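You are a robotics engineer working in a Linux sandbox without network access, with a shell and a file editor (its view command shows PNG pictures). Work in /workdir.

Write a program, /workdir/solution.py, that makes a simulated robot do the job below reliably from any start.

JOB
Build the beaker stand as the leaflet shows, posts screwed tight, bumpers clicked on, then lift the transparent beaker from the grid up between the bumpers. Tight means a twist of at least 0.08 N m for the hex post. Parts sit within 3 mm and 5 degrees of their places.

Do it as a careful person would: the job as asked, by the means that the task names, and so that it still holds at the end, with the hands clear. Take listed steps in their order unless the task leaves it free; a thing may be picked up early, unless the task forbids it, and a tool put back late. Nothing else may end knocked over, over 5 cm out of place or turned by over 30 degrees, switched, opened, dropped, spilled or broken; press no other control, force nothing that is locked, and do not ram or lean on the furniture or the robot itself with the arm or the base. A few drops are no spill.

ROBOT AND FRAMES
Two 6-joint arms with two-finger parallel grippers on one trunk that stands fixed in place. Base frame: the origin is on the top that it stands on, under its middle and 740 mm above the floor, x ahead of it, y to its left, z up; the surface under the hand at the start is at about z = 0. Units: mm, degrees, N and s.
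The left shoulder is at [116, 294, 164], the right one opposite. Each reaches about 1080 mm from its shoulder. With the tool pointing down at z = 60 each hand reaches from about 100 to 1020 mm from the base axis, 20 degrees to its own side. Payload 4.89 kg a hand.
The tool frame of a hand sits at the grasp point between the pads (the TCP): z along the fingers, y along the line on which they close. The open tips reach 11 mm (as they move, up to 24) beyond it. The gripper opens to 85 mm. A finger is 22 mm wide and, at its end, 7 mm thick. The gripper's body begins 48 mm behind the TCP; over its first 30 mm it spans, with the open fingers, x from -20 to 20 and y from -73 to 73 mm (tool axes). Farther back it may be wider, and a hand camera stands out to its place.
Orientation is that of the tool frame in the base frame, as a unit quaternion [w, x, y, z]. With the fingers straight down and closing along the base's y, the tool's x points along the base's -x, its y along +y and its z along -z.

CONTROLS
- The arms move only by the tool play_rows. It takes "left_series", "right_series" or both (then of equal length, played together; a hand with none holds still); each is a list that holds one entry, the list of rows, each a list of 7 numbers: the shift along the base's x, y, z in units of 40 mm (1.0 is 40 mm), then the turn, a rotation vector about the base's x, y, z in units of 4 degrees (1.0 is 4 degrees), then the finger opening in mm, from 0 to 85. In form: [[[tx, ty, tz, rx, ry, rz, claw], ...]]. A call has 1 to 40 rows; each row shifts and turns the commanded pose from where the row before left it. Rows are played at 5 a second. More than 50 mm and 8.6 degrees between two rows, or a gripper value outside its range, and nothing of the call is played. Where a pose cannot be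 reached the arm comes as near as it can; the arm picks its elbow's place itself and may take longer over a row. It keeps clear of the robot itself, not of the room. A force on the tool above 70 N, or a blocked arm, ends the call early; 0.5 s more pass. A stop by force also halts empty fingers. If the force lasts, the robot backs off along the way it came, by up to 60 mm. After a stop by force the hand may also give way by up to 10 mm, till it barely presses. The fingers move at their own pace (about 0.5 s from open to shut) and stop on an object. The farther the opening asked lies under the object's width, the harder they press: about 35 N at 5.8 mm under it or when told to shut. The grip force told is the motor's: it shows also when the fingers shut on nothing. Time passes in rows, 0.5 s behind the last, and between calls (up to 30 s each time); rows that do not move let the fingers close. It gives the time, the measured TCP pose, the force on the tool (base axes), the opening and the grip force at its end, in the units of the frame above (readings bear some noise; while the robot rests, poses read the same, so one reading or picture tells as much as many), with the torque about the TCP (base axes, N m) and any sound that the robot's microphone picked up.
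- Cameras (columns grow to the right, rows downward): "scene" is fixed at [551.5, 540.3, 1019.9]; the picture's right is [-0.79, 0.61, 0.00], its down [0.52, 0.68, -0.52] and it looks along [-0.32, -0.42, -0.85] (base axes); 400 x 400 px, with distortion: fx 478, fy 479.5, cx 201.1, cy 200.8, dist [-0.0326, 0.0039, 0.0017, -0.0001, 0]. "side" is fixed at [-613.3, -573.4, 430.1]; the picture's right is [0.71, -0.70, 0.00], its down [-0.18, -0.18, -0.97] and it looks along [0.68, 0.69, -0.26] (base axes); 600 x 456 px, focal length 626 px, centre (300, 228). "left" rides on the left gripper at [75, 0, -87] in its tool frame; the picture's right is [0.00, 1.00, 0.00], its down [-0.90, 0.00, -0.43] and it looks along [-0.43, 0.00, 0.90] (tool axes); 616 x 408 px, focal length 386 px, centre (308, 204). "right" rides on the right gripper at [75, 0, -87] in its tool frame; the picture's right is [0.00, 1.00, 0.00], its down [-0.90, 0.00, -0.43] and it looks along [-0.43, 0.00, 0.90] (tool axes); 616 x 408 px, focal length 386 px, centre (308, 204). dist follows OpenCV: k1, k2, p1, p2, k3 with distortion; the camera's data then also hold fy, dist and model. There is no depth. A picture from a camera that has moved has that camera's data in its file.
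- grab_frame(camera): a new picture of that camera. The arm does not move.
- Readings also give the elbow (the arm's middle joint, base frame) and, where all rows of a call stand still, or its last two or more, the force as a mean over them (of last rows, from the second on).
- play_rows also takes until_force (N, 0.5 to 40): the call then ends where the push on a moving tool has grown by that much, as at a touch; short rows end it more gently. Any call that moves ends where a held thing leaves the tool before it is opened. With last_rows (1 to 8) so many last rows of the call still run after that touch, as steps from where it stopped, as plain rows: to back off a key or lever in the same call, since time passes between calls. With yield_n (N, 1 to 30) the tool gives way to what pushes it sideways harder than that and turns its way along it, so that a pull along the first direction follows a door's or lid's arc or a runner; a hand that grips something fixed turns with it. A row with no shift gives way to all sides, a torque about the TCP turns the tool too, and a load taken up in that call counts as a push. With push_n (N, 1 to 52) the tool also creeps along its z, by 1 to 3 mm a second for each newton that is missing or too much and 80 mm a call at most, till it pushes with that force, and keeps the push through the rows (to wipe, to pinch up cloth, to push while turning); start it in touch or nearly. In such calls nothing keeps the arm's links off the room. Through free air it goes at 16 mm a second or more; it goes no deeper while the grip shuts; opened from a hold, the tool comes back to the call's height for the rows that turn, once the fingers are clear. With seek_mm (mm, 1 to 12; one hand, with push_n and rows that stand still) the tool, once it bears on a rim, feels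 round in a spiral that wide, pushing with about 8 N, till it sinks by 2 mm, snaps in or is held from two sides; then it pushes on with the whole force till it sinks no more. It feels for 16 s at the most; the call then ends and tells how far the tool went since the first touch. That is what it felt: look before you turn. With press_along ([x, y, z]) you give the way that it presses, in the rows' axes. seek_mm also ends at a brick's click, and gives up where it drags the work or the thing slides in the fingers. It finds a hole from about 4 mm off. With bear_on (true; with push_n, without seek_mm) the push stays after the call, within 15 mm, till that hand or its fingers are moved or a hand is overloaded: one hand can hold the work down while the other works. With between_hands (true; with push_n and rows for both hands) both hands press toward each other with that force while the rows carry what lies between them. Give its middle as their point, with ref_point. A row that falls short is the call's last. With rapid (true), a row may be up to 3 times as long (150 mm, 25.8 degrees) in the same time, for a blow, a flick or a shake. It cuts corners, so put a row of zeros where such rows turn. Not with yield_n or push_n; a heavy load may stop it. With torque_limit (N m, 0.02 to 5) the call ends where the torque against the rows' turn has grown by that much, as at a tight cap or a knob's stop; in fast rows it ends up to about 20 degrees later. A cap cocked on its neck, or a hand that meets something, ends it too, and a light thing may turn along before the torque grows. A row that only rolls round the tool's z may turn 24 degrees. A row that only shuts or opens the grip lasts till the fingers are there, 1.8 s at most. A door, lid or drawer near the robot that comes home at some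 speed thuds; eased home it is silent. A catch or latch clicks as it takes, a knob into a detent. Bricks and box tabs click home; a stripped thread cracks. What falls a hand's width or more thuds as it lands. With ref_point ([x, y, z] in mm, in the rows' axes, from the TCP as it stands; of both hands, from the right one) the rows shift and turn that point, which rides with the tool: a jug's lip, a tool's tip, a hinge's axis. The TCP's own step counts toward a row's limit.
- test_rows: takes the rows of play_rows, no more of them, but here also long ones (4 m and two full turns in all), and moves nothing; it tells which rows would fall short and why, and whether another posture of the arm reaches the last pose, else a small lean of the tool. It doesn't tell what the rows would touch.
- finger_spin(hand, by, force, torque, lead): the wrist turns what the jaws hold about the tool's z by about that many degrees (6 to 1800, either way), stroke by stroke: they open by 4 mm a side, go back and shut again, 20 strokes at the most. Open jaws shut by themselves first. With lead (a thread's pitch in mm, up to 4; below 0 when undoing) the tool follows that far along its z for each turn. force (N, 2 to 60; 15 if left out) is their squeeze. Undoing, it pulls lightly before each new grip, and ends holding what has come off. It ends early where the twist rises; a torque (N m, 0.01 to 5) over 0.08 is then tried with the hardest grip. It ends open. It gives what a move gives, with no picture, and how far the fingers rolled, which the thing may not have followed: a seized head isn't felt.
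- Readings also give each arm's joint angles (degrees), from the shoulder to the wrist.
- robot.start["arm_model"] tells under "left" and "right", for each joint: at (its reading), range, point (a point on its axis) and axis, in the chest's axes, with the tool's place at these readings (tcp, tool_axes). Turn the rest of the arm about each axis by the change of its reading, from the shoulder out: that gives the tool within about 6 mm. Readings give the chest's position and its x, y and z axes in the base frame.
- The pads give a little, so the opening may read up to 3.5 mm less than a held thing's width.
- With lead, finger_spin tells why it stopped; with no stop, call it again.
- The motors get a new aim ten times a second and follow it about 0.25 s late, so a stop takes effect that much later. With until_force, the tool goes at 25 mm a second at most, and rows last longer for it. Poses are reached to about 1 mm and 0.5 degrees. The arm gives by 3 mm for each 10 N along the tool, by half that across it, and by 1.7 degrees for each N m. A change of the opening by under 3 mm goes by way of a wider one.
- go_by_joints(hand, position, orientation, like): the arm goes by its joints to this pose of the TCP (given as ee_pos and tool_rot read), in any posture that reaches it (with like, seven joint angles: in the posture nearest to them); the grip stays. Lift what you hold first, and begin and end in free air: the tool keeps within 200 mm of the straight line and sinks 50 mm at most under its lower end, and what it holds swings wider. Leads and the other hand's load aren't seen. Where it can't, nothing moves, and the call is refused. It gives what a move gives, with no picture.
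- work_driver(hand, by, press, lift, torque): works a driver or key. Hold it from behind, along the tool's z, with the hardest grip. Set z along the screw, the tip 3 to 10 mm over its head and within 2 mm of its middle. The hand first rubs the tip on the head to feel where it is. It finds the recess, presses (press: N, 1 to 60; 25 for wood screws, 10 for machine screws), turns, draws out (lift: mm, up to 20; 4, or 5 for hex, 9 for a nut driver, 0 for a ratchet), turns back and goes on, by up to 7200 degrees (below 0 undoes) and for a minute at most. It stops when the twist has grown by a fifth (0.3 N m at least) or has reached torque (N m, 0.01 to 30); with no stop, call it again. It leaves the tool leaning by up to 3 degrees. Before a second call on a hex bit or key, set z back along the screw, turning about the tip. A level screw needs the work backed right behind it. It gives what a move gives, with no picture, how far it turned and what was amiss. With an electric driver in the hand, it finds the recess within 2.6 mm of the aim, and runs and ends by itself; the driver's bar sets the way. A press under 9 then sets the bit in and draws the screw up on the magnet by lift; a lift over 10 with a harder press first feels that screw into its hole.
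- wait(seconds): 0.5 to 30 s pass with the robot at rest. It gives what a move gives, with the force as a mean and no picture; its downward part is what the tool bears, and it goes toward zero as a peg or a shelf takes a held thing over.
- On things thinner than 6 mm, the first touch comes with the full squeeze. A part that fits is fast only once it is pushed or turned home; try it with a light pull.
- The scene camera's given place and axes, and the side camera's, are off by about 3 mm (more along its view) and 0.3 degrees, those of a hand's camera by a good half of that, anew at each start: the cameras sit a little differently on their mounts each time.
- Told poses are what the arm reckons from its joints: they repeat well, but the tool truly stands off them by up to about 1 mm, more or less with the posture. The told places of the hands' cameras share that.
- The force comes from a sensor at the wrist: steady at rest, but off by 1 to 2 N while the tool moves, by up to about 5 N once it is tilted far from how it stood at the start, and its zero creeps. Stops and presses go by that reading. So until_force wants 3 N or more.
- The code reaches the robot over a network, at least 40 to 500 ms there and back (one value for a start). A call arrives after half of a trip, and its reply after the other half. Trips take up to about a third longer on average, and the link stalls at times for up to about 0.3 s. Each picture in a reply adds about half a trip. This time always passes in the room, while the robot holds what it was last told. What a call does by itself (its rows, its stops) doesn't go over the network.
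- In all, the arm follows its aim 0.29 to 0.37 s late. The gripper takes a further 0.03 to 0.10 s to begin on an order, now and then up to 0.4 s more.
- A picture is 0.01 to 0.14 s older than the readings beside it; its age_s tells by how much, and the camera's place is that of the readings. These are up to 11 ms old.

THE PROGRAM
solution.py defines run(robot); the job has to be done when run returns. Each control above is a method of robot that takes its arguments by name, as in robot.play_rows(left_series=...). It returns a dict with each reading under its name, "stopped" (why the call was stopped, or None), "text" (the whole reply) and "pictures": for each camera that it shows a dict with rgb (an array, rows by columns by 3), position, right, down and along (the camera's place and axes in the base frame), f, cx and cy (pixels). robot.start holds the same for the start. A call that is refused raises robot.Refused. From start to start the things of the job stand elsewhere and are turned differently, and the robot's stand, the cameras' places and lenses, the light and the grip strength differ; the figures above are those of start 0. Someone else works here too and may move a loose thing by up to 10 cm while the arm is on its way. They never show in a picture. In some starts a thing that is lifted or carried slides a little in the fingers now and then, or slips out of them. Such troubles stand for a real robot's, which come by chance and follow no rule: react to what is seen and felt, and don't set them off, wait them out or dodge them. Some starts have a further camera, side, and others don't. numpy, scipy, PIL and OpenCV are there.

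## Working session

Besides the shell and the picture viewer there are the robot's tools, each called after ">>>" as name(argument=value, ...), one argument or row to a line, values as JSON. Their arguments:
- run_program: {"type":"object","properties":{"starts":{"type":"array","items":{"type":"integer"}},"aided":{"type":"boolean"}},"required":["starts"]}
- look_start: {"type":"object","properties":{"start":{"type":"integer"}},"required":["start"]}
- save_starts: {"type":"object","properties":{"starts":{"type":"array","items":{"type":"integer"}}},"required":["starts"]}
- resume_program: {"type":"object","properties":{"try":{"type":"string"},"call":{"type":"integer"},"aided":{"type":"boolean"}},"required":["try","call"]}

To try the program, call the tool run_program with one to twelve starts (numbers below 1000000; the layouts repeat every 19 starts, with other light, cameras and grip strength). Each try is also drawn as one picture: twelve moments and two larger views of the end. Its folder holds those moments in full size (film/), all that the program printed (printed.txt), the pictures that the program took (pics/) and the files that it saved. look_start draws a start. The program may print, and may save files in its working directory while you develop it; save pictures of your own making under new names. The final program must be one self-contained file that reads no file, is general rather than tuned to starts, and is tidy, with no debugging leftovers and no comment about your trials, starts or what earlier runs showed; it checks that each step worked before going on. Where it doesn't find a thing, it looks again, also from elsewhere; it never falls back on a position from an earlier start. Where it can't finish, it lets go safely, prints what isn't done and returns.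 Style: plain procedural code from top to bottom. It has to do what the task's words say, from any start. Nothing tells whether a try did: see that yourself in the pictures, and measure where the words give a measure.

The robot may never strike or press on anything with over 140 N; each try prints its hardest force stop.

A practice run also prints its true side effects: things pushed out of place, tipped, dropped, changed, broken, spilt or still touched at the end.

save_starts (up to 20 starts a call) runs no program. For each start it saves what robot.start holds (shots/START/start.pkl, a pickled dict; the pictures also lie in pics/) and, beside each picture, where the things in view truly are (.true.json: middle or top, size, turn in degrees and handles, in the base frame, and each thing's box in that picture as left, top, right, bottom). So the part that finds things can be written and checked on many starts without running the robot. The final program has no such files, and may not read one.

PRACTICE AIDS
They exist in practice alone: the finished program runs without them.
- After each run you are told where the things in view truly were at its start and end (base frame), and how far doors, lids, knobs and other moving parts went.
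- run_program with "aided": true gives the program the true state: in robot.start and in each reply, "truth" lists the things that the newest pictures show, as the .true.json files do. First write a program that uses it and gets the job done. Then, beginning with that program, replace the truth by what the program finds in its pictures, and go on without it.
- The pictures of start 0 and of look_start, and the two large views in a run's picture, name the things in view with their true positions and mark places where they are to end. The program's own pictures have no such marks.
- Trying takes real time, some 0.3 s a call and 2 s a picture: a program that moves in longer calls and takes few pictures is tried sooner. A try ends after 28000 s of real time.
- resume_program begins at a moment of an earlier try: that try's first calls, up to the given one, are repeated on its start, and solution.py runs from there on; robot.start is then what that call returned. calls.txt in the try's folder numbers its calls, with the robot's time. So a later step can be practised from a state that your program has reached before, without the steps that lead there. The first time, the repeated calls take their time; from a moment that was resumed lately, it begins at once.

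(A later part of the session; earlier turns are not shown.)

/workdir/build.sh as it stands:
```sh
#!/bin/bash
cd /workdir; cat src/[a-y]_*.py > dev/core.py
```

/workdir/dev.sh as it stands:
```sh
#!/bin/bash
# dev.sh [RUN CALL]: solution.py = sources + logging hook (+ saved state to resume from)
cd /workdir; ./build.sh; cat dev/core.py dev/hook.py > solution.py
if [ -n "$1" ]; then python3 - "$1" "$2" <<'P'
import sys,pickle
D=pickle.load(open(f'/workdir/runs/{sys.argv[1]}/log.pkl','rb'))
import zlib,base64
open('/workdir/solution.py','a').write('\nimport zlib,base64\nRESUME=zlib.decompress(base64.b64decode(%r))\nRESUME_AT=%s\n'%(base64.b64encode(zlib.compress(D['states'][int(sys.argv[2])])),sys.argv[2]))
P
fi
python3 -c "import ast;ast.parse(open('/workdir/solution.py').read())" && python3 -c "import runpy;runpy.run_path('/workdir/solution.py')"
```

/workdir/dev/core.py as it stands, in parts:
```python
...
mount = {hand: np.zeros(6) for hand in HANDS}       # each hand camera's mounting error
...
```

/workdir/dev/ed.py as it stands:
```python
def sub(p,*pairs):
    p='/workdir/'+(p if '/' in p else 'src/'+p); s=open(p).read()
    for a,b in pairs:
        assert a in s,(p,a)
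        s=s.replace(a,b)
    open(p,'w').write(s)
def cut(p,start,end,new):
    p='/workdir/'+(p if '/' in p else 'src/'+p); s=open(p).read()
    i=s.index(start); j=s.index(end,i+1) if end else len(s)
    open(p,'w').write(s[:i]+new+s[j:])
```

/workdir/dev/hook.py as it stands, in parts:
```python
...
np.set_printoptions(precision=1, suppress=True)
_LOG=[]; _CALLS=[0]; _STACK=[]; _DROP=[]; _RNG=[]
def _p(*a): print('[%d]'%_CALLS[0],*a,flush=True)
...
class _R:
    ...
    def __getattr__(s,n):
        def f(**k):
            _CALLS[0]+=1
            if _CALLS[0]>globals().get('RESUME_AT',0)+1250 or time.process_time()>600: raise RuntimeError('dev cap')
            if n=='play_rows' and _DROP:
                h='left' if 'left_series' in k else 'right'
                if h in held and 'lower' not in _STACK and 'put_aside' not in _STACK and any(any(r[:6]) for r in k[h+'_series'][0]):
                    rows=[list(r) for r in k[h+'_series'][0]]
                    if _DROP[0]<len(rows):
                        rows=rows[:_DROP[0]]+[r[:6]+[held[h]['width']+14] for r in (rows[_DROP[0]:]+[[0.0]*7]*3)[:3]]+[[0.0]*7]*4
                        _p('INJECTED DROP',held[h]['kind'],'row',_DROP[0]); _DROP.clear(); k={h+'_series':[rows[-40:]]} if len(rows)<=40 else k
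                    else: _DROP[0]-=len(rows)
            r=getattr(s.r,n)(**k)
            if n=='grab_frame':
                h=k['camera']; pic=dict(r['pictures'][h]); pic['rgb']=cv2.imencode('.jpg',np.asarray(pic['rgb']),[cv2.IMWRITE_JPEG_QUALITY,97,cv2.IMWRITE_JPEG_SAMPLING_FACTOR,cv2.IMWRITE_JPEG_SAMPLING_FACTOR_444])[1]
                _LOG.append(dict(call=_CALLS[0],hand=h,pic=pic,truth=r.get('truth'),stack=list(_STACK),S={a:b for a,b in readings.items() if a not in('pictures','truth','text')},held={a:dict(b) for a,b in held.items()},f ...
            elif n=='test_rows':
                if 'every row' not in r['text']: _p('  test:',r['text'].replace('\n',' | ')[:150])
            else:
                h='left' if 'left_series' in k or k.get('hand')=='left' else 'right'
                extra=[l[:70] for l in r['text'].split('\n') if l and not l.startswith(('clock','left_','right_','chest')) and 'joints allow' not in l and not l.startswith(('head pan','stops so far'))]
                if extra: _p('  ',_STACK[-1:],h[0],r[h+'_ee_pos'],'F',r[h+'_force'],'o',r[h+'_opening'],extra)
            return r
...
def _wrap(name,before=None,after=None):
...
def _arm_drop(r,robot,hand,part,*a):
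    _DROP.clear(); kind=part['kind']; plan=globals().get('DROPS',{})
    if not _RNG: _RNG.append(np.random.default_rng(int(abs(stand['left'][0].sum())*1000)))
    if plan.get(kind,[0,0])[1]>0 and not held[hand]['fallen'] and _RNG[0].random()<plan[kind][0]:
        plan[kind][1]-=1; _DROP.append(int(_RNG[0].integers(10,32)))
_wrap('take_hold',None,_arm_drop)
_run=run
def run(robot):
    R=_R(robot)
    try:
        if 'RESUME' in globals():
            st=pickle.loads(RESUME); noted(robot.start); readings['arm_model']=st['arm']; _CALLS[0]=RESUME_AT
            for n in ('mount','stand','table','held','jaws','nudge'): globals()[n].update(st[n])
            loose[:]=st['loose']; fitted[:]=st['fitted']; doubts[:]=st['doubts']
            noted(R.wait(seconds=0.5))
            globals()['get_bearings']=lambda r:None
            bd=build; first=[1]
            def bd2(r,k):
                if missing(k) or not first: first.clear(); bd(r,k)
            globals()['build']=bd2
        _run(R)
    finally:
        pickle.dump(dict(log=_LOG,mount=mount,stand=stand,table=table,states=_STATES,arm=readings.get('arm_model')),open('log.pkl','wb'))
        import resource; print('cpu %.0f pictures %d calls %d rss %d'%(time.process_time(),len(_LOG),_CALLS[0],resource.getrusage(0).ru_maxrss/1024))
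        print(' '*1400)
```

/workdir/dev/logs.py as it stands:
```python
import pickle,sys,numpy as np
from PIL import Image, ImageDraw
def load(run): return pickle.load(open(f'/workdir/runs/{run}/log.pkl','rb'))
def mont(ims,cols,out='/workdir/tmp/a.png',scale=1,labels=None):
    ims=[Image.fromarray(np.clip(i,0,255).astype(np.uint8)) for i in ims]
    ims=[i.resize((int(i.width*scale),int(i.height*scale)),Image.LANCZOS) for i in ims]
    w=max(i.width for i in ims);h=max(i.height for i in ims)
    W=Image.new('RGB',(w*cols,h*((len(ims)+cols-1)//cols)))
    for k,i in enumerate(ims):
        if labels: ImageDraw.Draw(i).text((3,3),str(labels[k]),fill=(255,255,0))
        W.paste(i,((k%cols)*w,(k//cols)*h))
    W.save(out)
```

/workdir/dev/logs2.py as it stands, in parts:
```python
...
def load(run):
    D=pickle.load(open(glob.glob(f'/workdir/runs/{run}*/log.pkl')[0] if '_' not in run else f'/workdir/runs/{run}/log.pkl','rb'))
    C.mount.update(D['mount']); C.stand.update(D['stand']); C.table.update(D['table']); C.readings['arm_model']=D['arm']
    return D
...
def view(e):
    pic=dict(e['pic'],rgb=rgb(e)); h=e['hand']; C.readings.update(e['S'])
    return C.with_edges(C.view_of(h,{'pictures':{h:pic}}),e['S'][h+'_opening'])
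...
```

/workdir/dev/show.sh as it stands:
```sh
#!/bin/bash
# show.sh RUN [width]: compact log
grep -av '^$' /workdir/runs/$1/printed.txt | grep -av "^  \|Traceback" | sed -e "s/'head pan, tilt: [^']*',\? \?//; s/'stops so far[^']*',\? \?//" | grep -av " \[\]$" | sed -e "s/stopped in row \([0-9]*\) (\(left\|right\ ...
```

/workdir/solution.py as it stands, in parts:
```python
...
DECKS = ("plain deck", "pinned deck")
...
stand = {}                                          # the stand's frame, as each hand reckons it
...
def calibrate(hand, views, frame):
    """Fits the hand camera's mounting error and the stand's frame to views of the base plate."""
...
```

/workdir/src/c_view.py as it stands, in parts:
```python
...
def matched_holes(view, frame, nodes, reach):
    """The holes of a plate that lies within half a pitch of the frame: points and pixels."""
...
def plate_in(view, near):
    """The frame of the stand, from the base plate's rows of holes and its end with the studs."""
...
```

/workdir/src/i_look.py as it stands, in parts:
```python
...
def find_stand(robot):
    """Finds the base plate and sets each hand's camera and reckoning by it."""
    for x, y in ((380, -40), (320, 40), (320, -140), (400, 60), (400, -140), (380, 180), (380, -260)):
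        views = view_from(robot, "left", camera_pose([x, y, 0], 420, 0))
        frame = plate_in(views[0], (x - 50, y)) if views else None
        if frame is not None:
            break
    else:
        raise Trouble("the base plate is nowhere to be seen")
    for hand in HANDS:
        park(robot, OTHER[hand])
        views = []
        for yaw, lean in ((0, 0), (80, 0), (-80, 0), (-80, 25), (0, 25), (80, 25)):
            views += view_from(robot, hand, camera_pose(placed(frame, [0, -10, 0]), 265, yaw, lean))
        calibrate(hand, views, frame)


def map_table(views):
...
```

```bash
cd /workdir && dev/show.sh 026_start21 170 | awk '/^\[553\] INJ/,/^\[800\]/' | grep -av "resighted\|recover$\|inhand\|seat \[" | awk '!/no room/ || !n++' | head -50; echo; dev/show.sh 026_start30 170 | awk '/^\[660\] FETCH/,/^\[712\] INJ/' | head -20
```

```text
[553] INJECTED DROP bumper row 4
[553]    ['hover_over'] l [204.8, 46.4, 240.5] F [0.2, -0.3, -0.8] o 0.0 ['heard: thud']
Trying again: the bumper slipped out of the fingers
[566] stock cpu109 bumper [167.9  46.4   9.3] t0 y0 s0.57
[566] FETCH t1321 bumper [ 130.3 -173.1   10.9] t0 y0 s0.54
[580] stock cpu110 bumper [ 130.5 -173.1   10.8] t0 y0 s0.59
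[586]   hold right [ 130.8 -173.7   28.8] lean [0.2 0.2] yaw 45 bumper [-0.1  0.  28.5] ax [0.0, -0.0, -1.0] w16.7
[593] INJECTED DROP bumper row 1
Trying again: the bumper slipped out of the fingers
[608] stock cpu112 beaker [ 289.7 -149.4   70.1] t0 y67 s0.19; bumper [167.5  46.4   9. ] t0 y0 s0.56; bumper [317.   42.9 150.5] t1 y0 s0.51
[608] FETCH t1396 bumper [317.   42.9 150.5] t1 y0 s0.51
[620] stock cpu114 bumper [317.1  42.9 150.8] t1 y0 s0.54
Trying again: there is no room to take hold of the bumper
[622] FETCH t1420 bumper [436.  280.   10.5] t0 y90 s0.50
[634] stock cpu117 bumper [435.5 279.9   9.8] t0 y0 s0.61
[640]   hold left [435.5 280.4  27.3] lean [ 0.2 -0. ] yaw -0 bumper [ 0.1 -0.  28. ] ax [0.0, 0.0, -1.0] w16.7
[648]    ['lower'] l [318.1, -42.3, 167.5] F [0.3, 0.1, -0.1] o 16.7 ['heard: snap', 'r31 touch']
[648]   seated left [318.1 -42.3 167.5] lean [ 0.1 -0. ] yaw -45 off [-0.  -0.2 -0.6] True nudge [0.1 0.  0. ]
[650] FETCH t1473 bumper [317.1  42.9 150.8] t1 y0 s0.54
[662] stock cpu120 bumper [317.4  42.7 150.9] t1 y0 s0.55
[664] FETCH t1499 bumper [167.5  46.4   9. ] t0 y0 s0.56
[676] stock cpu125 bumper [167.8  46.    9.8] t0 y0 s0.59
[682]   hold left [167.4  45.7  27.5] lean [ 0.5 -0. ] yaw -30 bumper [-0.3  0.  28.2] ax [0.004, -0.0, -1.0] w16.7
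[690]    ['lower'] l [275.5, 0.5, 167.6] F [0.6, -0.3, -0.2] o 16.7 ['heard: snap', 'r30 touch']
[690]   seated left [275.5   0.5 167.6] lean [0.1 0.1] yaw -30 off [-0.5  0.5 -0.7] True nudge [0.1 0.  0. ]
[692] FETCH t1553 bumper [317.4  42.7 150.9] t1 y0 s0.55
[706] stock cpu128 bumper [317.1  43.  151.2] t1 y-0 s0.52
[708] FETCH t1585 bumper [317.1  43.  151.2] t1 y-0 s0.52
[720] stock cpu135 bumper [317.6  42.8 150.9] t0 y0 s0.54
[722] FETCH t1614 bumper [317.6  42.8 150.9] t0 y0 s0.54
[734] stock cpu142 bumper [317.7  43.  150.9] t1 y-0 s0.56
[736] FETCH t1642 bumper [317.7  43.  150.9] t1 y-0 s0.56
[748] stock cpu148 bumper [317.1  43.  151.7] t1 y-0 s0.52
[750] FETCH t1670 bumper [317.1  43.  151.7] t1 y-0 s0.52
[762] stock cpu153 bumper [317.7  42.9 150.7] t1 y0 s0.54
[764] FETCH t1696 bumper [317.7  42.9 150.7] t1 y0 s0.54
[776] stock cpu157 bumper [317.7  43.  150.8] t1 y-0 s0.56
[778] FETCH t1722 bumper [317.7  43.  150.8] t1 y-0 s0.56
[790] stock cpu161 bumper [316.9  43.1 151.3] t1 y-0 s0.55
[792] FETCH t1748 bumper [316.9  43.1 151.3] t1 y-0 s0.55
[804] stock cpu165 bumper [317.5  42.9 150.9] t0 y-0 s0.54
[806] FETCH t1774 bumper [317.5  42.9 150.9] t0 y-0 s0.54
[818] stock cpu169 bumper [317.6  43.  150.6] t0 y0 s0.54
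[820] FETCH t1799 bumper [317.6  43.  150.6] t0 y0 s0.54
[832] stock cpu173 bumper [317.   42.9 151.8] t1 y-0 s0.53
[834] FETCH t1825 bumper [317.   42.9 151.8] t1 y-0 s0.53
[846] stock cpu177 bumper [317.7  43.  150.5] t1 y0 s0.55
[848] FETCH t1851 bumper [317.7  43.  150.5] t1 y0 s0.55
[860] stock cpu182 bumper [317.6  43.  150.6] t1 y0 s0.53
[862] FETCH t1877 bumper [317.6  43.  150.6] t1 y0 s0.53

[660] FETCH t1405 bumper [189.2  25.6   9.8] t0 y0 s0.58
[672] stock cpu139 bumper [189.3  26.    9.3] t0 y0 s0.61; bumper [272.7 -32.5   9.3] t0 y0 s0.52
[676]   resighted grasp bumper [189.2  26.    9.3] t0 y-1 s0.52 moved [-0. -0.  0.]
[678]   hold left [189.3  25.5  27.1] lean [-0.3 -0.2] yaw -60 bumper [ 0.6  0.  28.3] ax [-0.006, -0.0, -1.0] w16.8
[679]   seat [ 0.  41.9]
[684]   inhand bumper [368.2  41.8 197.1] t0 y30 s0.00 slid [-0.  0. -0.] truth-c [-0.2  0.2  0.9] yaw -49.0 tilt 1
[686]    ['lower'] l [368.5, 42.2, 166.9] F [-0.2, -0.5, 0.6] o 16.8 ['heard: snap', 'r31 touch']
[686]   seated left [368.5  42.2 166.9] lean [-0.1 -0.3] yaw -29 off [-0.1  0.4 -0.9] True nudge [1.3 0.5 0. ]
[688] FETCH t1466 bumper [272.7 -32.5   9.3] t0 y0 s0.52
[702] stock cpu141 bumper [272.7 -33.1  11.3] t0 y0 s0.52
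[706]   resighted grasp bumper [272.8 -32.7  11.3] t0 y-2 s0.45 moved [ 0.   0.4 -0. ]
[708]   hold right [258.  -32.9  30. ] lean [  0.1 -35.9] yaw 0 bumper [ 5.2 -0.  32.3] ax [-0.586, 0.0, -0.81] w16.8
[709]   seat [  0.  -41.9]
[712] INJECTED DROP bumper row 11
```

```bash
cd /workdir && ./build.sh && cat > dev/evalcal.py <<'P'
import sys; sys.path.insert(0,'/workdir/dev')
from logs2 import *
for run in sys.argv[1:]:
    D=load(run); E=[e for e in D['log'] if e['stack'][-1:]==['find_stand']]
    for h in C.HANDS: C.mount[h]=np.zeros(6)
    out=[]; frame=None
    for i,e in enumerate(E):
        v=view(e)
        if frame is None or (e['hand']=='left' and E[i-1]['hand']=='right'):
            frame=C.plate_in(v,(330,-40)); out.append('|%s'%(None if frame is None else (frame[0]-D['stand']['left'][0])))
            continue
        out.append('%s%d'%(e['hand'][0],len(C.matched_holes(v,frame,C.PLATE_NODES,200)[0])))
    print(run,' '.join(out),flush=True)
P
python3 dev/evalcal.py $(cd runs; ls -d 026_start{26,30,34,21,32,37,20} 025_* 023_*); python3 dev/logs2.py 026_start26 1 58
```

```text
023_start0 |[1.5 2.  0. ] l235 l221 l222 l247 l238 l210 r232 r220 r220 r248 r234 r210
023_start1 |[-0.2 -0.7 -3.6] l229 l219 l219 l245 l233 l212 r227 r221 r220 r247 r232 r211
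023_start3 |[ 0.9 -2.4  0.1] l232 l226 l226 l249 l236 l213 r233 r225 r226 r250 r234 r215
023_start4 |[-1.8 -0.3 -1.6] l231 l220 l222 l246 l233 l207 r237 r223 r222 r250 r232 r207
023_start5 |[-0.9  1.3 -2. ] l234 l220 l224 l249 l236 l209 r234 r222 r220 r240 r241 r208
023_start7 |[ 0.8 -1.3  0.5] l232 l223 l226 l250 l238 l207 r236 r225 r222 r252 r238 r208
023_start8 |[-2.9 -0.6  0.6] l230 l220 l225 l247 l235 l209 r233 r220 r226 r248 r237 r207
023_start9 |[ 0.2 -1.  -1.5] l236 l225 l222 l251 l238 l209 r239 r225 r219 r240 r235 r212
025_start12 |[-1.4 -0.6 -4.8] l232 l220 l225 l248 l232 l210 r233 r223 r222 r251 r232 r212
025_start14 |[ 1.3 -1.1 -3.1] l233 l225 l221 l246 l238 l211 r240 r220 r221 r251 r237 r208
025_start16 |[-1.3  1.3 -1.4] l231 l220 l223 l246 l234 l210 r235 r222 r219 r240 r229 r206
025_start17 |[-1.8  2.2  1.1] l235 l220 l219 l244 l231 l206 r236 r220 r220 r250 r232 r208
025_start25 |[-1.1 -0.2 -1.3] l231 l221 l225 l249 l238 l208 r231 r222 r222 r250 r230 r208
025_start29 |[ 1.3 -0.2 -2.4] l239 l222 l220 l246 l232 l211 r239 r220 r222 r249 r231 r209
025_start4 |[-1.9 -0.3 -1.6] l231 l219 l222 l243 l233 l205 r237 r222 r219 r248 r233 r207
025_start9 |[-0.  -0.9 -1.3] l235 l223 l222 l250 l235 l210 r239 r225 r219 r240 r238 r209
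026_start20 |[-0.5 -1.5 -0.4] l229 l222 l222 l244 l235 l208 r228 r218 r222 r0 r230 r206
026_start21 |[ 0.8 -0.5  1.6] l235 l225 l223 l250 l242 l211 r239 r222 r225 r250 r238 r210
026_start26 |[-0.   3.8 -0.8] l236 l219 l219 l250 l237 l209 r0 r225 r0 r0 r0 r209 |[ 0.3  3.8 -1.2] l233 l220 l221 l246 l237 l210 r0 r226 r0 r0 r0 r212
026_start30 |[-2.  -0.5 -4.5] l234 l222 l225 l248 l230 l212 r223 r220 r220 r243 r226 r207
026_start32 |[-0.4  0.5  1.2] l235 l222 l222 l245 l235 l208 r234 r225 r223 r250 r235 r209
026_start34 |[0.4 0.1 1.7] l237 l222 l222 l247 l239 l211 r231 r220 r225 r245 r238 r210
026_start37 |[-1.6 -0.8  1.6] l230 l222 l225 l249 l236 l210 r232 r226 r225 r248 r235 r208
```

View /workdir/tmp/a.png

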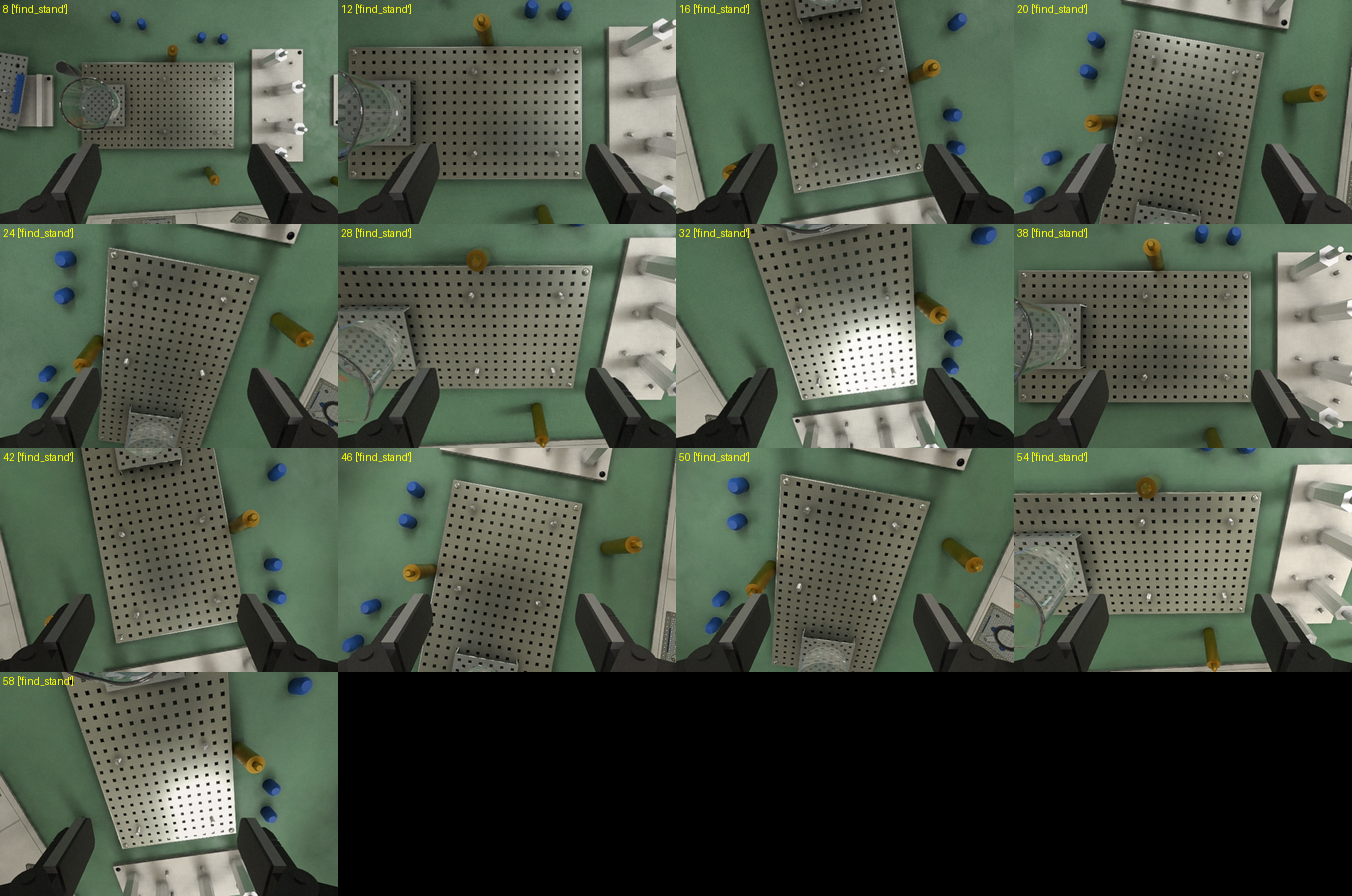

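```bash
cd /workdir && python3 - <<'P'
import sys,re; sys.path.insert(0,'dev')
from ed import sub
sub('src/i_look.py',('''        calibrate(hand, views, frame)
''','''        calibrate(hand, views, frame)
        frame = stand[hand]
'''))
sub('dev/hook.py',("+1250 or time.process_time()>600","+1400 or time.process_time()>700 or _FAILS[0]>7"),
("_DROP=[]; _RNG=[]","_DROP=[]; _RNG=[]; _FAILS=[0]"),
("_wrap('take_hold',None,_arm_drop)\n","""_wrap('take_hold',None,_arm_drop)
_wrap('recover',lambda *a:_FAILS.__setitem__(0,_FAILS[0]+1))
_wrap('fit',None,lambda *a:_FAILS.__setitem__(0,0))
"""),("int(_RNG[0].integers(10,32))","int(_RNG[0].integers(10,45 if kind in DECKS else 27))"),
("        print(' '*1400)","        print(' '*1700)"))
P
./dev.sh && echo 'DROPS={"hex post":[0.3,1],"spacer":[0.35,1],"bumper":[0.45,1],"plain deck":[0.25,1],"pinned deck":[0.25,1]}' >> solution.py && python3 -c "import runpy;runpy.run_path('/workdir/solution.py')"
```

```text
(no output)
```

>>> run_program(
  starts=[38,40,28,22,44,35,24,27],
  aided=true,
)

```text
start 38: the program ran to its end; ended at 2033 s after 974 calls; force stops 0; side effects: none; picture: runs/027_start38/film.png
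truly, at the start (base frame, mm): brass spacer middle [337.0, 233.0, 41.0], turned -5.0 degrees; brass spacer middle [157.0, 58.0, 35.0], turned -178.0 degrees; brass spacer middle [381.0, 83.0, 35.0], turned -76.0 degrees; brass spacer middle [62.0, 190.0, 35.0], turned -82.0 degrees; plain deck middle [261.0, 432.0, 22.0], turned -170.0 degrees; pinned deck middle [274.0, -330.0, 22.0], turned -129.0 degrees; small transparent beaker middle [253.0, -123.0, 72.0], turned 35.0 degrees; hex post middle [186.0, 195.0, 44.0], turned -90.0 degrees; hex post middle [241.0, 195.0, 44.0], turned -90.0 degrees; hex post middle [279.0, 187.0, 44.0], turned 70.0 degrees; hex post middle [351.0, 195.0, 44.0], turned -90.0 degrees; guide bumper middle [108.0, 135.0, 11.0], turned -40.0 degrees; guide bumper middle [161.0, 104.0, 11.0], turned -154.0 degrees; guide bumper middle [119.0, 25.0, 11.0], turned -117.0 degrees; guide bumper middle [119.0, -77.0, 11.0], turned 86.0 degrees; leaflet middle [549.0, 132.0, 133.0], turned -98.0 degrees
truly, at the end (base frame, mm): brass spacer middle [319.0, 100.0, 110.0], turned -35.0 degrees; brass spacer middle [217.0, 101.0, 110.0], turned 71.0 degrees; brass spacer middle [319.0, -1.0, 110.0], turned 149.0 degrees; brass spacer middle [217.0, -1.0, 110.0], turned -7.0 degrees; plain deck middle [268.0, 50.0, 82.0], turned 90.0 degrees; pinned deck middle [268.0, 50.0, 145.0], turned -90.0 degrees; small transparent beaker middle [254.0, 37.0, 180.0], turned 45.0 degrees; hex post middle [217.0, 101.0, 51.0], turned -91.0 degrees; hex post middle [319.0, -1.0, 51.0], turned -165.0 degrees; hex post middle [217.0, -1.0, 51.0], turned 30.0 degrees; hex post middle [319.0, 101.0, 51.0], turned -85.0 degrees; guide bumper middle [225.0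, 50.0, 151.0], turned 2.0 degrees; guide bumper middle [310.0, 50.0, 151.0], turned 161.0 degrees; guide bumper middle [268.0, 93.0, 151.0], turned -42.0 degrees; guide bumper middle [268.0, 8.0, 151.0], turned 71.0 degrees; parts bin middle [548.0, 510.0, 63.0], turned -86.0 degrees
29] FETCH t1939 beaker [ 266.6 -112.6   90. ] t0 y35 s0.28
[943] stock cpu186 beaker [ 267.3 -111.6   92. ] t0 y35 s0.26
[947]   resighted grasp beaker [ 268.2 -111.6   92. ] t0 y35 s0.20 moved [ 1.  -0.1  0. ]
[949]   hold right [ 213.6 -149.7   86.6] lean [ 0.1 -0.2] yaw 35 beaker [-66.    0.6  54.9] ax [-0.004, -0.001, -1.0] w17.1
[950]   seat [0. 0.]
[956]    ['lower'] r [220.2, 3.0, 194.6] F [-0.3, 0.3, 0.6] o 17.1 ['stopped in row 40 (right hand): the force on the tool changed by as mu']
[956]   seated right [220.2   3.  194.6] lean [ 0.2 -0.3] yaw 45 off [-0.6 -0.5  1.1] False nudge [0. 0. 0.]
[958]   verify
[972]   resighted verify beaker [267.   49.8 199. ] t0 y44 s0.31 moved [-0.7 -0.2  0.7]
The stand is built and the beaker stands on it.
cpu 187 pictures 176 calls 974 rss 1097

start 40: the program crashed; ended at 1584 s after 795 calls; force stops 0; side effects: none; picture: runs/027_start40/film.png
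truly, at the start (base frame, mm): brass spacer middle [121.0, 52.0, 35.0], turned 115.0 degrees; brass spacer middle [113.0, 93.0, 35.0], turned 34.0 degrees; brass spacer middle [140.0, -83.0, 35.0], turned -152.0 degrees; brass spacer middle [430.0, 23.0, 35.0], turned 0.0 degrees; plain deck middle [285.0, 377.0, 23.0], turned 114.0 degrees; pinned deck middle [392.0, -356.0, 20.0], turned -170.0 degrees; small transparent beaker middle [306.0, -175.0, 72.0], turned 34.0 degrees; hex post middle [236.0, 145.0, 44.0], turned -90.0 degrees; hex post middle [310.0, 182.0, 44.0], turned -88.0 degrees; hex post middle [346.0, 145.0, 44.0], turned -90.0 degrees; hex post middle [391.0, 131.0, 44.0], turned -77.0 degrees; guide bumper middle [167.0, 49.0, 11.0], turned -95.0 degrees; guide bumper middle [296.0, 93.0, 11.0], turned -89.0 degrees; guide bumper middle [190.0, -87.0, 11.0], turned 74.0 degrees; guide bumper middle [131.0, -173.0, 11.0], turned 5.0 degrees; leaflet middle [590.0, -25.0, 133.0], turned -91.0 degrees
truly, at the end (base frame, mm): brass spacer middle [369.0, 51.0, 110.0], turned 160.0 degrees; brass spacer middle [268.0, -51.0, 110.0], turned 49.0 degrees; brass spacer middle [369.0, -51.0, 110.0], turned -167.0 degrees; brass spacer middle [533.0, 506.0, 13.0], turned -88.0 degrees; plain deck middle [318.0, 0.0, 82.0], turned 90.0 degrees; pinned deck middle [392.0, -356.0, 20.0], turned -170.0 degrees; small transparent beaker middle [306.0, -175.0, 72.0], turned 34.0 degrees; hex post middle [267.0, -51.0, 51.0], turned -90.0 degrees; hex post middle [267.0, 51.0, 51.0], turned -150.0 degrees; hex post middle [369.0, -51.0, 51.0], turned -90.0 degrees; hex post middle [369.0, 51.0, 51.0], turned -30.0 degrees; guide bumper middle [167.0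, 49.0, 11.0], turned -95.0 degrees; guide bumper middle [437.0, 280.0, 11.0], turned 1.0 degrees; guide bumper middle [190.0, -87.0, 11.0], turned 74.0 degrees; guide bumper middle [131.0, -173.0, 11.0], turned 5.0 degrees; parts bin middle [598.0, 460.0, 63.0], turned -86.0 degrees
                                                                                                                                                                                                                                                                                                                                                                                                                                                                                                                                                                                                                                                                                                                                                                                                                                                                                                                                                                                                                                                                                                                                                                                                                                                                                
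Traceback (most recent call last):
  File "solution.py", line 1856, in run
    _run(R)
    ~~~~^^^
  File "solution.py", line 1752, in run
    build(robot, kind)
    ~~~~~^^^^^^^^^^^^^
  File "solution.py", line 1735, in build
    hand = fetch(robot, part)
  File "solution.py", line 1801, in w
    r=g(*a,**k)
  File "solution.py", line 1459, in fetch
    views = views_around(robot, hands[0], spot, 230 if kind in SMALL else 280)
  File "solution.py", line 1801, in w
    r=g(*a,**k)
  File "solution.py", line 1221, in views_around
    if in_reach(robot, hand, [pose]):
       ~~~~~~~~^^^^^^^^^^^^^^^^^^^^^
  File "solution.py", line 237, in in_reach
    reply = robot.test_rows(**{hand + "_series": [rows_through(hand, poses, 200, 40)]})
  File "solution.py", line 1774, in f
    if _CALLS[0]>globals().get('RESUME_AT',0)+1400 or time.process_time()>700 or _FAILS[0]>7: raise RuntimeError('dev cap')
                                                                                              ^^^^^^^^^^^^^^^^^^^^^^^^^^^^^
RuntimeError: dev cap

start 28: the program crashed; ended at 2395 s after 1400 calls; force stops 0; side effects: none; picture: runs/027_start28/film.png
truly, at the start (base frame, mm): brass spacer middle [454.0, 185.0, 35.0], turned 140.0 degrees; brass spacer middle [58.0, -67.0, 35.0], turned -78.0 degrees; brass spacer middle [404.0, -26.0, 35.0], turned 103.0 degrees; brass spacer middle [411.0, 96.0, 35.0], turned 172.0 degrees; plain deck middle [199.0, 212.0, 24.0], turned -17.0 degrees; pinned deck middle [343.0, -453.0, 20.0], turned 89.0 degrees; small transparent beaker middle [253.0, -273.0, 72.0], turned 35.0 degrees; hex post middle [185.0, 45.0, 44.0], turned -90.0 degrees; hex post middle [235.0, 75.0, 44.0], turned 107.0 degrees; hex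 post middle [295.0, 45.0, 44.0], turned -90.0 degrees; hex post middle [366.0, 90.0, 44.0], turned 48.0 degrees; guide bumper middle [160.0, -43.0, 11.0], turned -99.0 degrees; guide bumper middle [135.0, -110.0, 11.0], turned 171.0 degrees; guide bumper middle [154.0, -185.0, 11.0], turned -102.0 degrees; guide bumper middle [99.0, -220.0, 11.0], turned -90.0 degrees; parts bin middle [548.0, 360.0, 63.0], turned -86.0 degrees
truly, at the end (base frame, mm): brass spacer middle [217.0, -150.0, 110.0], turned 110.0 degrees; brass spacer middle [319.0, -151.0, 110.0], turned 42.0 degrees; brass spacer middle [217.0, -49.0, 110.0], turned -32.0 degrees; brass spacer middle [318.0, -49.0, 110.0], turned 157.0 degrees; plain deck middle [267.0, -100.0, 82.0], turned -90.0 degrees; pinned deck middle [268.0, -100.0, 145.0], turned -90.0 degrees; small transparent beaker middle [258.0, -274.0, 72.0], turned 43.0 degrees; hex post middle [319.0, -49.0, 51.0], turned -150.0 degrees; hex post middle [217.0, -151.0, 51.0], turned 91.0 degrees; hex post middle [319.0, -151.0, 51.0], turned -89.0 degrees; hex post middle [217.0, -49.0, 51.0], turned -30.0 degrees; guide bumper middle [310.0, -100.0, 151.0], turned 144.0 degrees; guide bumper middle [135.0, -110.0, 11.0], turned 171.0 degrees; guide bumper middle [267.0, -58.0, 151.0], turned -26.0 degrees; guide bumper middle [99.0, -220.0, 11.0], turned -90.0 degrees; parts bin middle [548.0, 360.0, 63.0], turned -86.0 degrees
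                                                                                                                                                                                                                                                                                                                                                                                                                                                                                                                                                                                                                                                                                 
Traceback (most recent call last):
  File "solution.py", line 1856, in run
    _run(R)
    ~~~~^^^
  File "solution.py", line 1752, in run
    build(robot, kind)
    ~~~~~^^^^^^^^^^^^^
  File "solution.py", line 1735, in build
    hand = fetch(robot, part)
  File "solution.py", line 1801, in w
    r=g(*a,**k)
  File "solution.py", line 1469, in fetch
    hand = next((hand for hand in hands if grasp(robot, hand, part)), None)
  File "solution.py", line 1469, in <genexpr>
    hand = next((hand for hand in hands if grasp(robot, hand, part)), None)
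                                           ~~~~~^^^^^^^^^^^^^^^^^^^
  File "solution.py", line 1801, in w
    r=g(*a,**k)
  File "solution.py", line 1344, in grasp
    if hold is None or not travel(robot, hand, raised(hold["pose"], 85 if kind in SMALL else 70), hold["opening"]):
                           ~~~~~~^^^^^^^^^^^^^^^^^^^^^^^^^^^^^^^^^^^^^^^^^^^^^^^^^^^^^^^^^^^^^^^^^^^^^^^^^^^^^^^^^
  File "solution.py", line 996, in travel
    way = route(robot, hand, end, opening)
  File "solution.py", line 986, in route
    if gap >= 18 and in_reach(robot, hand, way + [end]):
                     ~~~~~~~~^^^^^^^^^^^^^^^^^^^^^^^^^^
  File "solution.py", line 237, in in_reach
    reply = robot.test_rows(**{hand + "_series": [rows_through(hand, poses, 200, 40)]})
  File "solution.py", line 1774, in f
    if _CALLS[0]>globals().get('RESUME_AT',0)+1400 or time.process_time()>700 or _FAILS[0]>7: raise RuntimeError('dev cap')
                                                                                              ^^^^^^^^^^^^^^^^^^^^^^^^^^^^^
RuntimeError: dev cap

start 22: the program ran to its end; ended at 1875 s after 1004 calls; force stops 0; side effects: none; picture: runs/027_start22/film.png
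truly, at the start (base frame, mm): brass spacer middle [499.0, 215.0, 35.0], turned -9.0 degrees; brass spacer middle [423.0, -37.0, 35.0], turned -122.0 degrees; brass spacer middle [428.0, -87.0, 35.0], turned -129.0 degrees; brass spacer middle [437.0, 319.0, 35.0], turned -103.0 degrees; plain deck middle [271.0, 282.0, 25.0], turned 146.0 degrees; pinned deck middle [345.0, -436.0, 20.0], turned -90.0 degrees; small transparent beaker middle [303.0, -223.0, 72.0], turned 35.0 degrees; hex post middle [236.0, 95.0, 44.0], turned -90.0 degrees; hex post middle [296.0, 82.0, 44.0], turned -103.0 degrees; hex post middle [346.0, 95.0, 44.0], turned -90.0 degrees; hex post middle [385.0, 96.0, 44.0], turned -82.0 degrees; guide bumper middle [226.0, 21.0, 11.0], turned -14.0 degrees; guide bumper middle [164.0, -72.0, 11.0], turned 85.0 degrees; guide bumper middle [141.0, -113.0, 11.0], turned -53.0 degrees; guide bumper middle [197.0, -158.0, 11.0], turned 52.0 degrees; leaflet middle [618.0, -81.0, 133.0], turned -88.0 degrees
truly, at the end (base frame, mm): brass spacer middle [369.0, 1.0, 110.0], turned -39.0 degrees; brass spacer middle [369.0, -101.0, 110.0], turned -137.0 degrees; brass spacer middle [267.0, 1.0, 110.0], turned -169.0 degrees; brass spacer middle [267.0, -101.0, 110.0], turned -147.0 degrees; plain deck middle [318.0, -50.0, 82.0], turned 90.0 degrees; pinned deck middle [318.0, -50.0, 145.0], turned 90.0 degrees; small transparent beaker middle [305.0, -63.0, 180.0], turned 46.0 degrees; hex post middle [267.0, 1.0, 51.0], turned -90.0 degrees; hex post middle [369.0, -101.0, 51.0], turned -90.0 degrees; hex post middle [369.0, 1.0, 51.0], turned -91.0 degrees; hex post middle [267.0, -101.0, 51.0], turned -90.0 degrees; guide bumper middle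 [318.0, -92.0, 151.0], turned -59.0 degrees; guide bumper middle [361.0, -50.0, 151.0], turned 39.0 degrees; guide bumper middle [276.0, -50.0, 151.0], turned -83.0 degrees; guide bumper middle [318.0, -7.0, 151.0], turned 97.0 degrees; parts bin middle [598.0, 410.0, 63.0], turned -86.0 degrees
ETCH t1794 beaker [ 317.8 -212.1   91.1] t0 y35 s0.30
[973] stock cpu210 beaker [ 317.9 -212.1   92.3] t0 y35 s0.29
[977]   resighted grasp beaker [ 318.1 -212.6   92.3] t0 y35 s0.23 moved [ 0.2 -0.4  0. ]
[979]   hold right [ 264.4 -250.2   87.1] lean [-0.1 -0.1] yaw 35 beaker [-65.5   0.4  54.9] ax [-0.001, -0.003, -1.0] w17.1
[980]   seat [0. 0.]
[986]    ['lower'] r [271.8, -97.1, 195.1] F [-1.8, -2.0, 0.5] o 17.1 ['stopped in row 40 (right hand): the force on the tool changed by as mu']
[986]   seated right [271.8 -97.1 195.1] lean [-0.  -0.3] yaw 45 off [-0.  -0.4  1.4] False nudge [0. 0. 0.]
[988]   verify
[1002]   resighted verify beaker [318.  -50.4 198.6] t0 y46 s0.34 moved [-0.3  0.   0.4]
The stand is built and the beaker stands on it.
cpu 211 pictures 197 calls 1004 rss 1109

start 44: the program ran to its end; ended at 1966 s after 876 calls; force stops 0; side effects: none; picture: runs/027_start44/film.png
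truly, at the start (base frame, mm): brass spacer middle [461.0, 32.0, 35.0], turned 145.0 degrees; brass spacer middle [481.0, -104.0, 35.0], turned 6.0 degrees; brass spacer middle [447.0, 207.0, 9.0], turned 2.0 degrees; brass spacer middle [301.0, 56.0, 35.0], turned -8.0 degrees; plain deck middle [242.0, 275.0, 18.0], turned 118.0 degrees; pinned deck middle [417.0, -450.0, 20.0], turned -38.0 degrees; small transparent beaker middle [353.0, -223.0, 72.0], turned 35.0 degrees; hex post middle [286.0, 95.0, 44.0], turned -90.0 degrees; hex post middle [341.0, 95.0, 44.0], turned -90.0 degrees; hex post middle [396.0, 95.0, 44.0], turned -90.0 degrees; hex post middle [451.0, 95.0, 44.0], turned -90.0 degrees; guide bumper middle [224.0, -8.0, 11.0], turned 92.0 degrees; guide bumper middle [242.0, -57.0, 11.0], turned -104.0 degrees; guide bumper middle [224.0, -171.0, 11.0], turned 100.0 degrees; guide bumper middle [233.0, -119.0, 11.0], turned -139.0 degrees; parts bin middle [648.0, 410.0, 63.0], turned -86.0 degrees
truly, at the end (base frame, mm): brass spacer middle [419.0, -101.0, 110.0], turned 85.0 degrees; brass spacer middle [419.0, 1.0, 110.0], turned -54.0 degrees; brass spacer middle [317.0, 0.0, 110.0], turned 94.0 degrees; brass spacer middle [317.0, -101.0, 110.0], turned -30.0 degrees; plain deck middle [369.0, -51.0, 82.0], turned 90.0 degrees; pinned deck middle [368.0, -50.0, 145.0], turned 90.0 degrees; small transparent beaker middle [355.0, -63.0, 180.0], turned 45.0 degrees; hex post middle [419.0, 1.0, 51.0], turned -30.0 degrees; hex post middle [419.0, -101.0, 51.0], turned -149.0 degrees; hex post middle [317.0, -101.0, 51.0], turned -149.0 degrees; hex post middle [317.0, 1.0, 51.0], turned -89.0 degrees; guide bumper middle [368.0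, -7.0, 151.0], turned 91.0 degrees; guide bumper middle [411.0, -50.0, 151.0], turned -119.0 degrees; guide bumper middle [326.0, -50.0, 151.0], turned 85.0 degrees; guide bumper middle [368.0, -92.0, 151.0], turned -154.0 degrees; parts bin middle [648.0, 410.0, 63.0], turned -86.0 degrees
FETCH t1874 beaker [ 367.9 -211.7   90.8] t0 y35 s0.30
[845] stock cpu178 beaker [ 368.2 -211.9   91.7] t0 y35 s0.27
[849]   resighted grasp beaker [ 369.1 -212.1   91.7] t0 y35 s0.22 moved [ 0.9 -0.2  0. ]
[851]   hold right [ 314.6 -249.5   85.9] lean [-0.2 -0.2] yaw 35 beaker [-65.8   0.   54.3] ax [-0.001, -0.004, -1.0] w17.6
[852]   seat [0. 0.]
[858]    ['lower'] r [321.4, -96.0, 194.1] F [0.3, 0.2, 1.1] o 17.3 ['stopped in row 40 (right hand): the force on the tool changed by as mu']
[858]   seated right [321.4 -96.  194.1] lean [-0.1 -0.3] yaw 45 off [0.  0.  1.1] False nudge [-0.  -0.2  0. ]
[860]   verify
[874]   resighted verify beaker [367.5 -50.  198.5] t0 y45 s0.31 moved [-0.3 -0.2  0.1]
The stand is built and the beaker stands on it.
cpu 179 pictures 166 calls 876 rss 1110

start 35: the program ran to its end; ended at 1814 s after 914 calls; force stops 0; side effects: none; picture: runs/027_start35/film.png
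truly, at the start (base frame, mm): brass spacer middle [119.0, 183.0, 35.0], turned -90.0 degrees; brass spacer middle [495.0, 98.0, 35.0], turned -47.0 degrees; brass spacer middle [200.0, 147.0, 35.0], turned -134.0 degrees; brass spacer middle [175.0, -80.0, 35.0], turned -67.0 degrees; plain deck middle [403.0, 301.0, 21.0], turned -52.0 degrees; pinned deck middle [420.0, -469.0, 22.0], turned 79.0 degrees; small transparent beaker middle [353.0, -273.0, 72.0], turned 35.0 degrees; hex post middle [286.0, 45.0, 44.0], turned -90.0 degrees; hex post middle [341.0, 45.0, 44.0], turned -90.0 degrees; hex post middle [387.0, 71.0, 44.0], turned -64.0 degrees; hex post middle [451.0, 45.0, 44.0], turned -90.0 degrees; guide bumper middle [269.0, -61.0, 11.0], turned -92.0 degrees; guide bumper middle [245.0, -98.0, 11.0], turned -72.0 degrees; guide bumper middle [203.0, -172.0, 11.0], turned 66.0 degrees; guide bumper middle [230.0, -246.0, 11.0], turned -96.0 degrees; leaflet middle [638.0, -197.0, 133.0], turned -88.0 degrees
truly, at the end (base frame, mm): brass spacer middle [317.0, -50.0, 110.0], turned 0.0 degrees; brass spacer middle [419.0, -49.0, 110.0], turned -62.0 degrees; brass spacer middle [317.0, -151.0, 110.0], turned -31.0 degrees; brass spacer middle [419.0, -151.0, 110.0], turned -66.0 degrees; plain deck middle [367.0, -100.0, 82.0], turned -90.0 degrees; pinned deck middle [368.0, -100.0, 145.0], turned -90.0 degrees; small transparent beaker middle [355.0, -113.0, 180.0], turned 46.0 degrees; hex post middle [317.0, -49.0, 51.0], turned -92.0 degrees; hex post middle [419.0, -151.0, 51.0], turned -150.0 degrees; hex post middle [317.0, -151.0, 51.0], turned -90.0 degrees; hex post middle [419.0, -49.0, 51.0], turned -149.0 degrees; guide bumper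 middle [326.0, -100.0, 151.0], turned -107.0 degrees; guide bumper middle [411.0, -100.0, 151.0], turned -104.0 degrees; guide bumper middle [368.0, -57.0, 151.0], turned 65.0 degrees; guide bumper middle [368.0, -142.0, 151.0], turned 159.0 degrees; parts bin middle [648.0, 360.0, 63.0], turned -86.0 degrees
 0.1 -0.9]
[869] FETCH t1732 beaker [ 341.4 -261.    91.4] t0 y33 s0.26
[883] stock cpu184 beaker [ 341.5 -261.5   92.4] t0 y33 s0.32
[887]   resighted grasp beaker [ 341.7 -261.3   92.4] t0 y33 s0.31 moved [0.2 0.2 0. ]
[889]   hold right [ 286.2 -297.3   86.7] lean [ 0. -0.] yaw 33 beaker [-66.   -0.3  54.3] ax [0.0, 0.0, -1.0] w17.2
[890]   seat [0. 0.]
[896]    ['lower'] r [322.0, -147.2, 194.9] F [0.2, -1.0, 0.1] o 17.2 ['stopped in row 39 (right hand): the force on the tool changed by as mu']
[896]   seated right [ 322.  -147.2  194.9] lean [0.4 0. ] yaw 45 off [0.6 0.3 1.8] False nudge [0. 0. 0.]
[898]   verify
[912]   resighted verify beaker [368.6 -99.6 198.8] t0 y46 s0.32 moved [0.  0.6 0.6]
The stand is built and the beaker stands on it.
cpu 185 pictures 177 calls 914 rss 1097

start 24: the program ran to its end; ended at 1985 s after 909 calls; force stops 0; side effects: none; picture: runs/027_start24/film.png
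truly, at the start (base frame, mm): brass spacer middle [507.0, -17.0, 35.0], turned -17.0 degrees; brass spacer middle [475.0, 415.0, 35.0], turned -107.0 degrees; brass spacer middle [538.0, 162.0, 35.0], turned -60.0 degrees; brass spacer middle [61.0, 99.0, 35.0], turned 44.0 degrees; plain deck middle [347.0, 414.0, 25.0], turned 159.0 degrees; pinned deck middle [351.0, -330.0, 21.0], turned -10.0 degrees; small transparent beaker middle [353.0, -123.0, 72.0], turned 35.0 degrees; hex post middle [286.0, 195.0, 44.0], turned -90.0 degrees; hex post middle [341.0, 195.0, 44.0], turned -90.0 degrees; hex post middle [396.0, 195.0, 44.0], turned -90.0 degrees; hex post middle [441.0, 186.0, 44.0], turned -73.0 degrees; guide bumper middle [124.0, 53.0, 11.0], turned 84.0 degrees; guide bumper middle [228.0, 35.0, 11.0], turned 31.0 degrees; guide bumper middle [252.0, -28.0, 11.0], turned -110.0 degrees; guide bumper middle [169.0, 10.0, 11.0], turned -53.0 degrees; parts bin middle [648.0, 510.0, 63.0], turned -86.0 degrees
truly, at the end (base frame, mm): brass spacer middle [419.0, -1.0, 110.0], turned -122.0 degrees; brass spacer middle [318.0, 101.0, 110.0], turned 103.0 degrees; brass spacer middle [419.0, 101.0, 110.0], turned -90.0 degrees; brass spacer middle [317.0, -1.0, 110.0], turned 88.0 degrees; plain deck middle [368.0, 50.0, 82.0], turned 90.0 degrees; pinned deck middle [368.0, 50.0, 145.0], turned 90.0 degrees; small transparent beaker middle [355.0, 38.0, 180.0], turned 46.0 degrees; hex post middle [317.0, 101.0, 51.0], turned -150.0 degrees; hex post middle [419.0, 101.0, 51.0], turned 30.0 degrees; hex post middle [419.0, -1.0, 51.0], turned -150.0 degrees; hex post middle [317.0, -1.0, 51.0], turned -90.0 degrees; guide bumper middle [326.0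, 50.0, 151.0], turned 133.0 degrees; guide bumper middle [411.0, 50.0, 151.0], turned 40.0 degrees; guide bumper middle [368.0, 7.0, 151.0], turned -37.0 degrees; parts bin middle [648.0, 510.0, 63.0], turned -86.0 degrees; kitchen roll middle [698.0, -720.0, 115.0], turned -90.0 degrees
.1 -0.9]
[864] FETCH t1893 beaker [ 368.  -114.6   90.9] t0 y35 s0.29
[878] stock cpu146 beaker [ 367.9 -114.5   92.1] t0 y35 s0.27
[882]   resighted grasp beaker [ 367.9 -114.5   92.1] t0 y35 s0.25 moved [-0.  0.  0.]
[884]   hold right [ 314.6 -152.1   87.2] lean [ 0. -0.] yaw 36 beaker [-65.2  -0.4  55.1] ax [0.0, 0.0, -1.0] w17.2
[885]   seat [0. 0.]
[891]    ['lower'] r [321.2, 3.9, 196.0] F [0.7, 0.4, -0.1] o 17.2 ['stopped in row 40 (right hand): the force on the tool changed by as mu']
[891]   seated right [321.2   3.9 196. ] lean [-0.1  0.2] yaw 46 off [-0.4  0.4  1.9] False nudge [0.1 0.3 0. ]
[893]   verify
[907]   resighted verify beaker [367.9  50.7 199.6] t0 y46 s0.28 moved [0.1 0.9 1.2]
The stand is built and the beaker stands on it.
cpu 146 pictures 176 calls 909 rss 1099

start 27: the program ran to its end; ended at 2056 s after 856 calls; force stops 0; side effects: none; picture: runs/027_start27/film.png
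truly, at the start (base frame, mm): brass spacer middle [191.0, -169.0, 35.0], turned 5.0 degrees; brass spacer middle [467.0, 36.0, 35.0], turned 136.0 degrees; brass spacer middle [173.0, -68.0, 35.0], turned 154.0 degrees; brass spacer middle [542.0, 212.0, 35.0], turned -73.0 degrees; plain deck middle [264.0, 352.0, 20.0], turned 158.0 degrees; pinned deck middle [284.0, -364.0, 21.0], turned 100.0 degrees; small transparent beaker middle [353.0, -173.0, 72.0], turned 35.0 degrees; hex post middle [286.0, 145.0, 44.0], turned -90.0 degrees; hex post middle [341.0, 145.0, 44.0], turned -90.0 degrees; hex post middle [396.0, 145.0, 44.0], turned -90.0 degrees; hex post middle [439.0, 191.0, 44.0], turned -161.0 degrees; guide bumper middle [266.0, 87.0, 11.0], turned -148.0 degrees; guide bumper middle [213.0, 0.0, 11.0], turned 2.0 degrees; guide bumper middle [276.0, -41.0, 11.0], turned -117.0 degrees; guide bumper middle [232.0, -97.0, 11.0], turned -67.0 degrees; parts bin middle [648.0, 460.0, 63.0], turned -86.0 degrees
truly, at the end (base frame, mm): brass spacer middle [317.0, -50.0, 110.0], turned 104.0 degrees; brass spacer middle [419.0, -51.0, 110.0], turned 31.0 degrees; brass spacer middle [419.0, 51.0, 110.0], turned -178.0 degrees; brass spacer middle [317.0, 51.0, 110.0], turned 168.0 degrees; plain deck middle [369.0, -1.0, 82.0], turned 90.0 degrees; pinned deck middle [369.0, 0.0, 145.0], turned -90.0 degrees; small transparent beaker middle [355.0, -13.0, 180.0], turned 45.0 degrees; hex post middle [317.0, 51.0, 51.0], turned -150.0 degrees; hex post middle [419.0, -51.0, 51.0], turned -150.0 degrees; hex post middle [317.0, -51.0, 51.0], turned -150.0 degrees; hex post middle [419.0, 51.0, 51.0], turned 150.0 degrees; guide bumper middle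 [411.0, 0.0, 151.0], turned -148.0 degrees; guide bumper middle [326.0, 0.0, 151.0], turned 30.0 degrees; guide bumper middle [369.0, -42.0, 151.0], turned -61.0 degrees; guide bumper middle [369.0, 43.0, 151.0], turned -67.0 degrees; parts bin middle [648.0, 460.0, 63.0], turned -86.0 degrees
.5]
[811] FETCH t1956 beaker [ 367.7 -161.9   91.3] t0 y35 s0.29
[825] stock cpu135 beaker [ 367.6 -161.5   92. ] t0 y35 s0.27
[829]   resighted grasp beaker [ 368.  -162.4   92. ] t0 y35 s0.21 moved [ 0.4 -0.9  0. ]
[831]   hold right [ 314.1 -200.    87. ] lean [ 0. -0.] yaw 35 beaker [-65.8   0.6  55. ] ax [0.0, 0.0, -1.0] w17.2
[832]   seat [0. 0.]
[838]    ['lower'] r [321.6, -47.0, 194.9] F [-0.2, 0.3, 1.0] o 17.2 ['stopped in row 40 (right hand): the force on the tool changed by as mu']
[838]   seated right [321.6 -47.  194.9] lean [ 0.3 -0.2] yaw 45 off [ 0.  -0.1  1.5] False nudge [0. 0. 0.]
[840]   verify
[854]   resighted verify beaker [367.6  -0.3 198.8] t0 y46 s0.33 moved [ 0.1 -0.1  0.3]
The stand is built and the beaker stands on it.
cpu 136 pictures 162 calls 856 rss 1098
```

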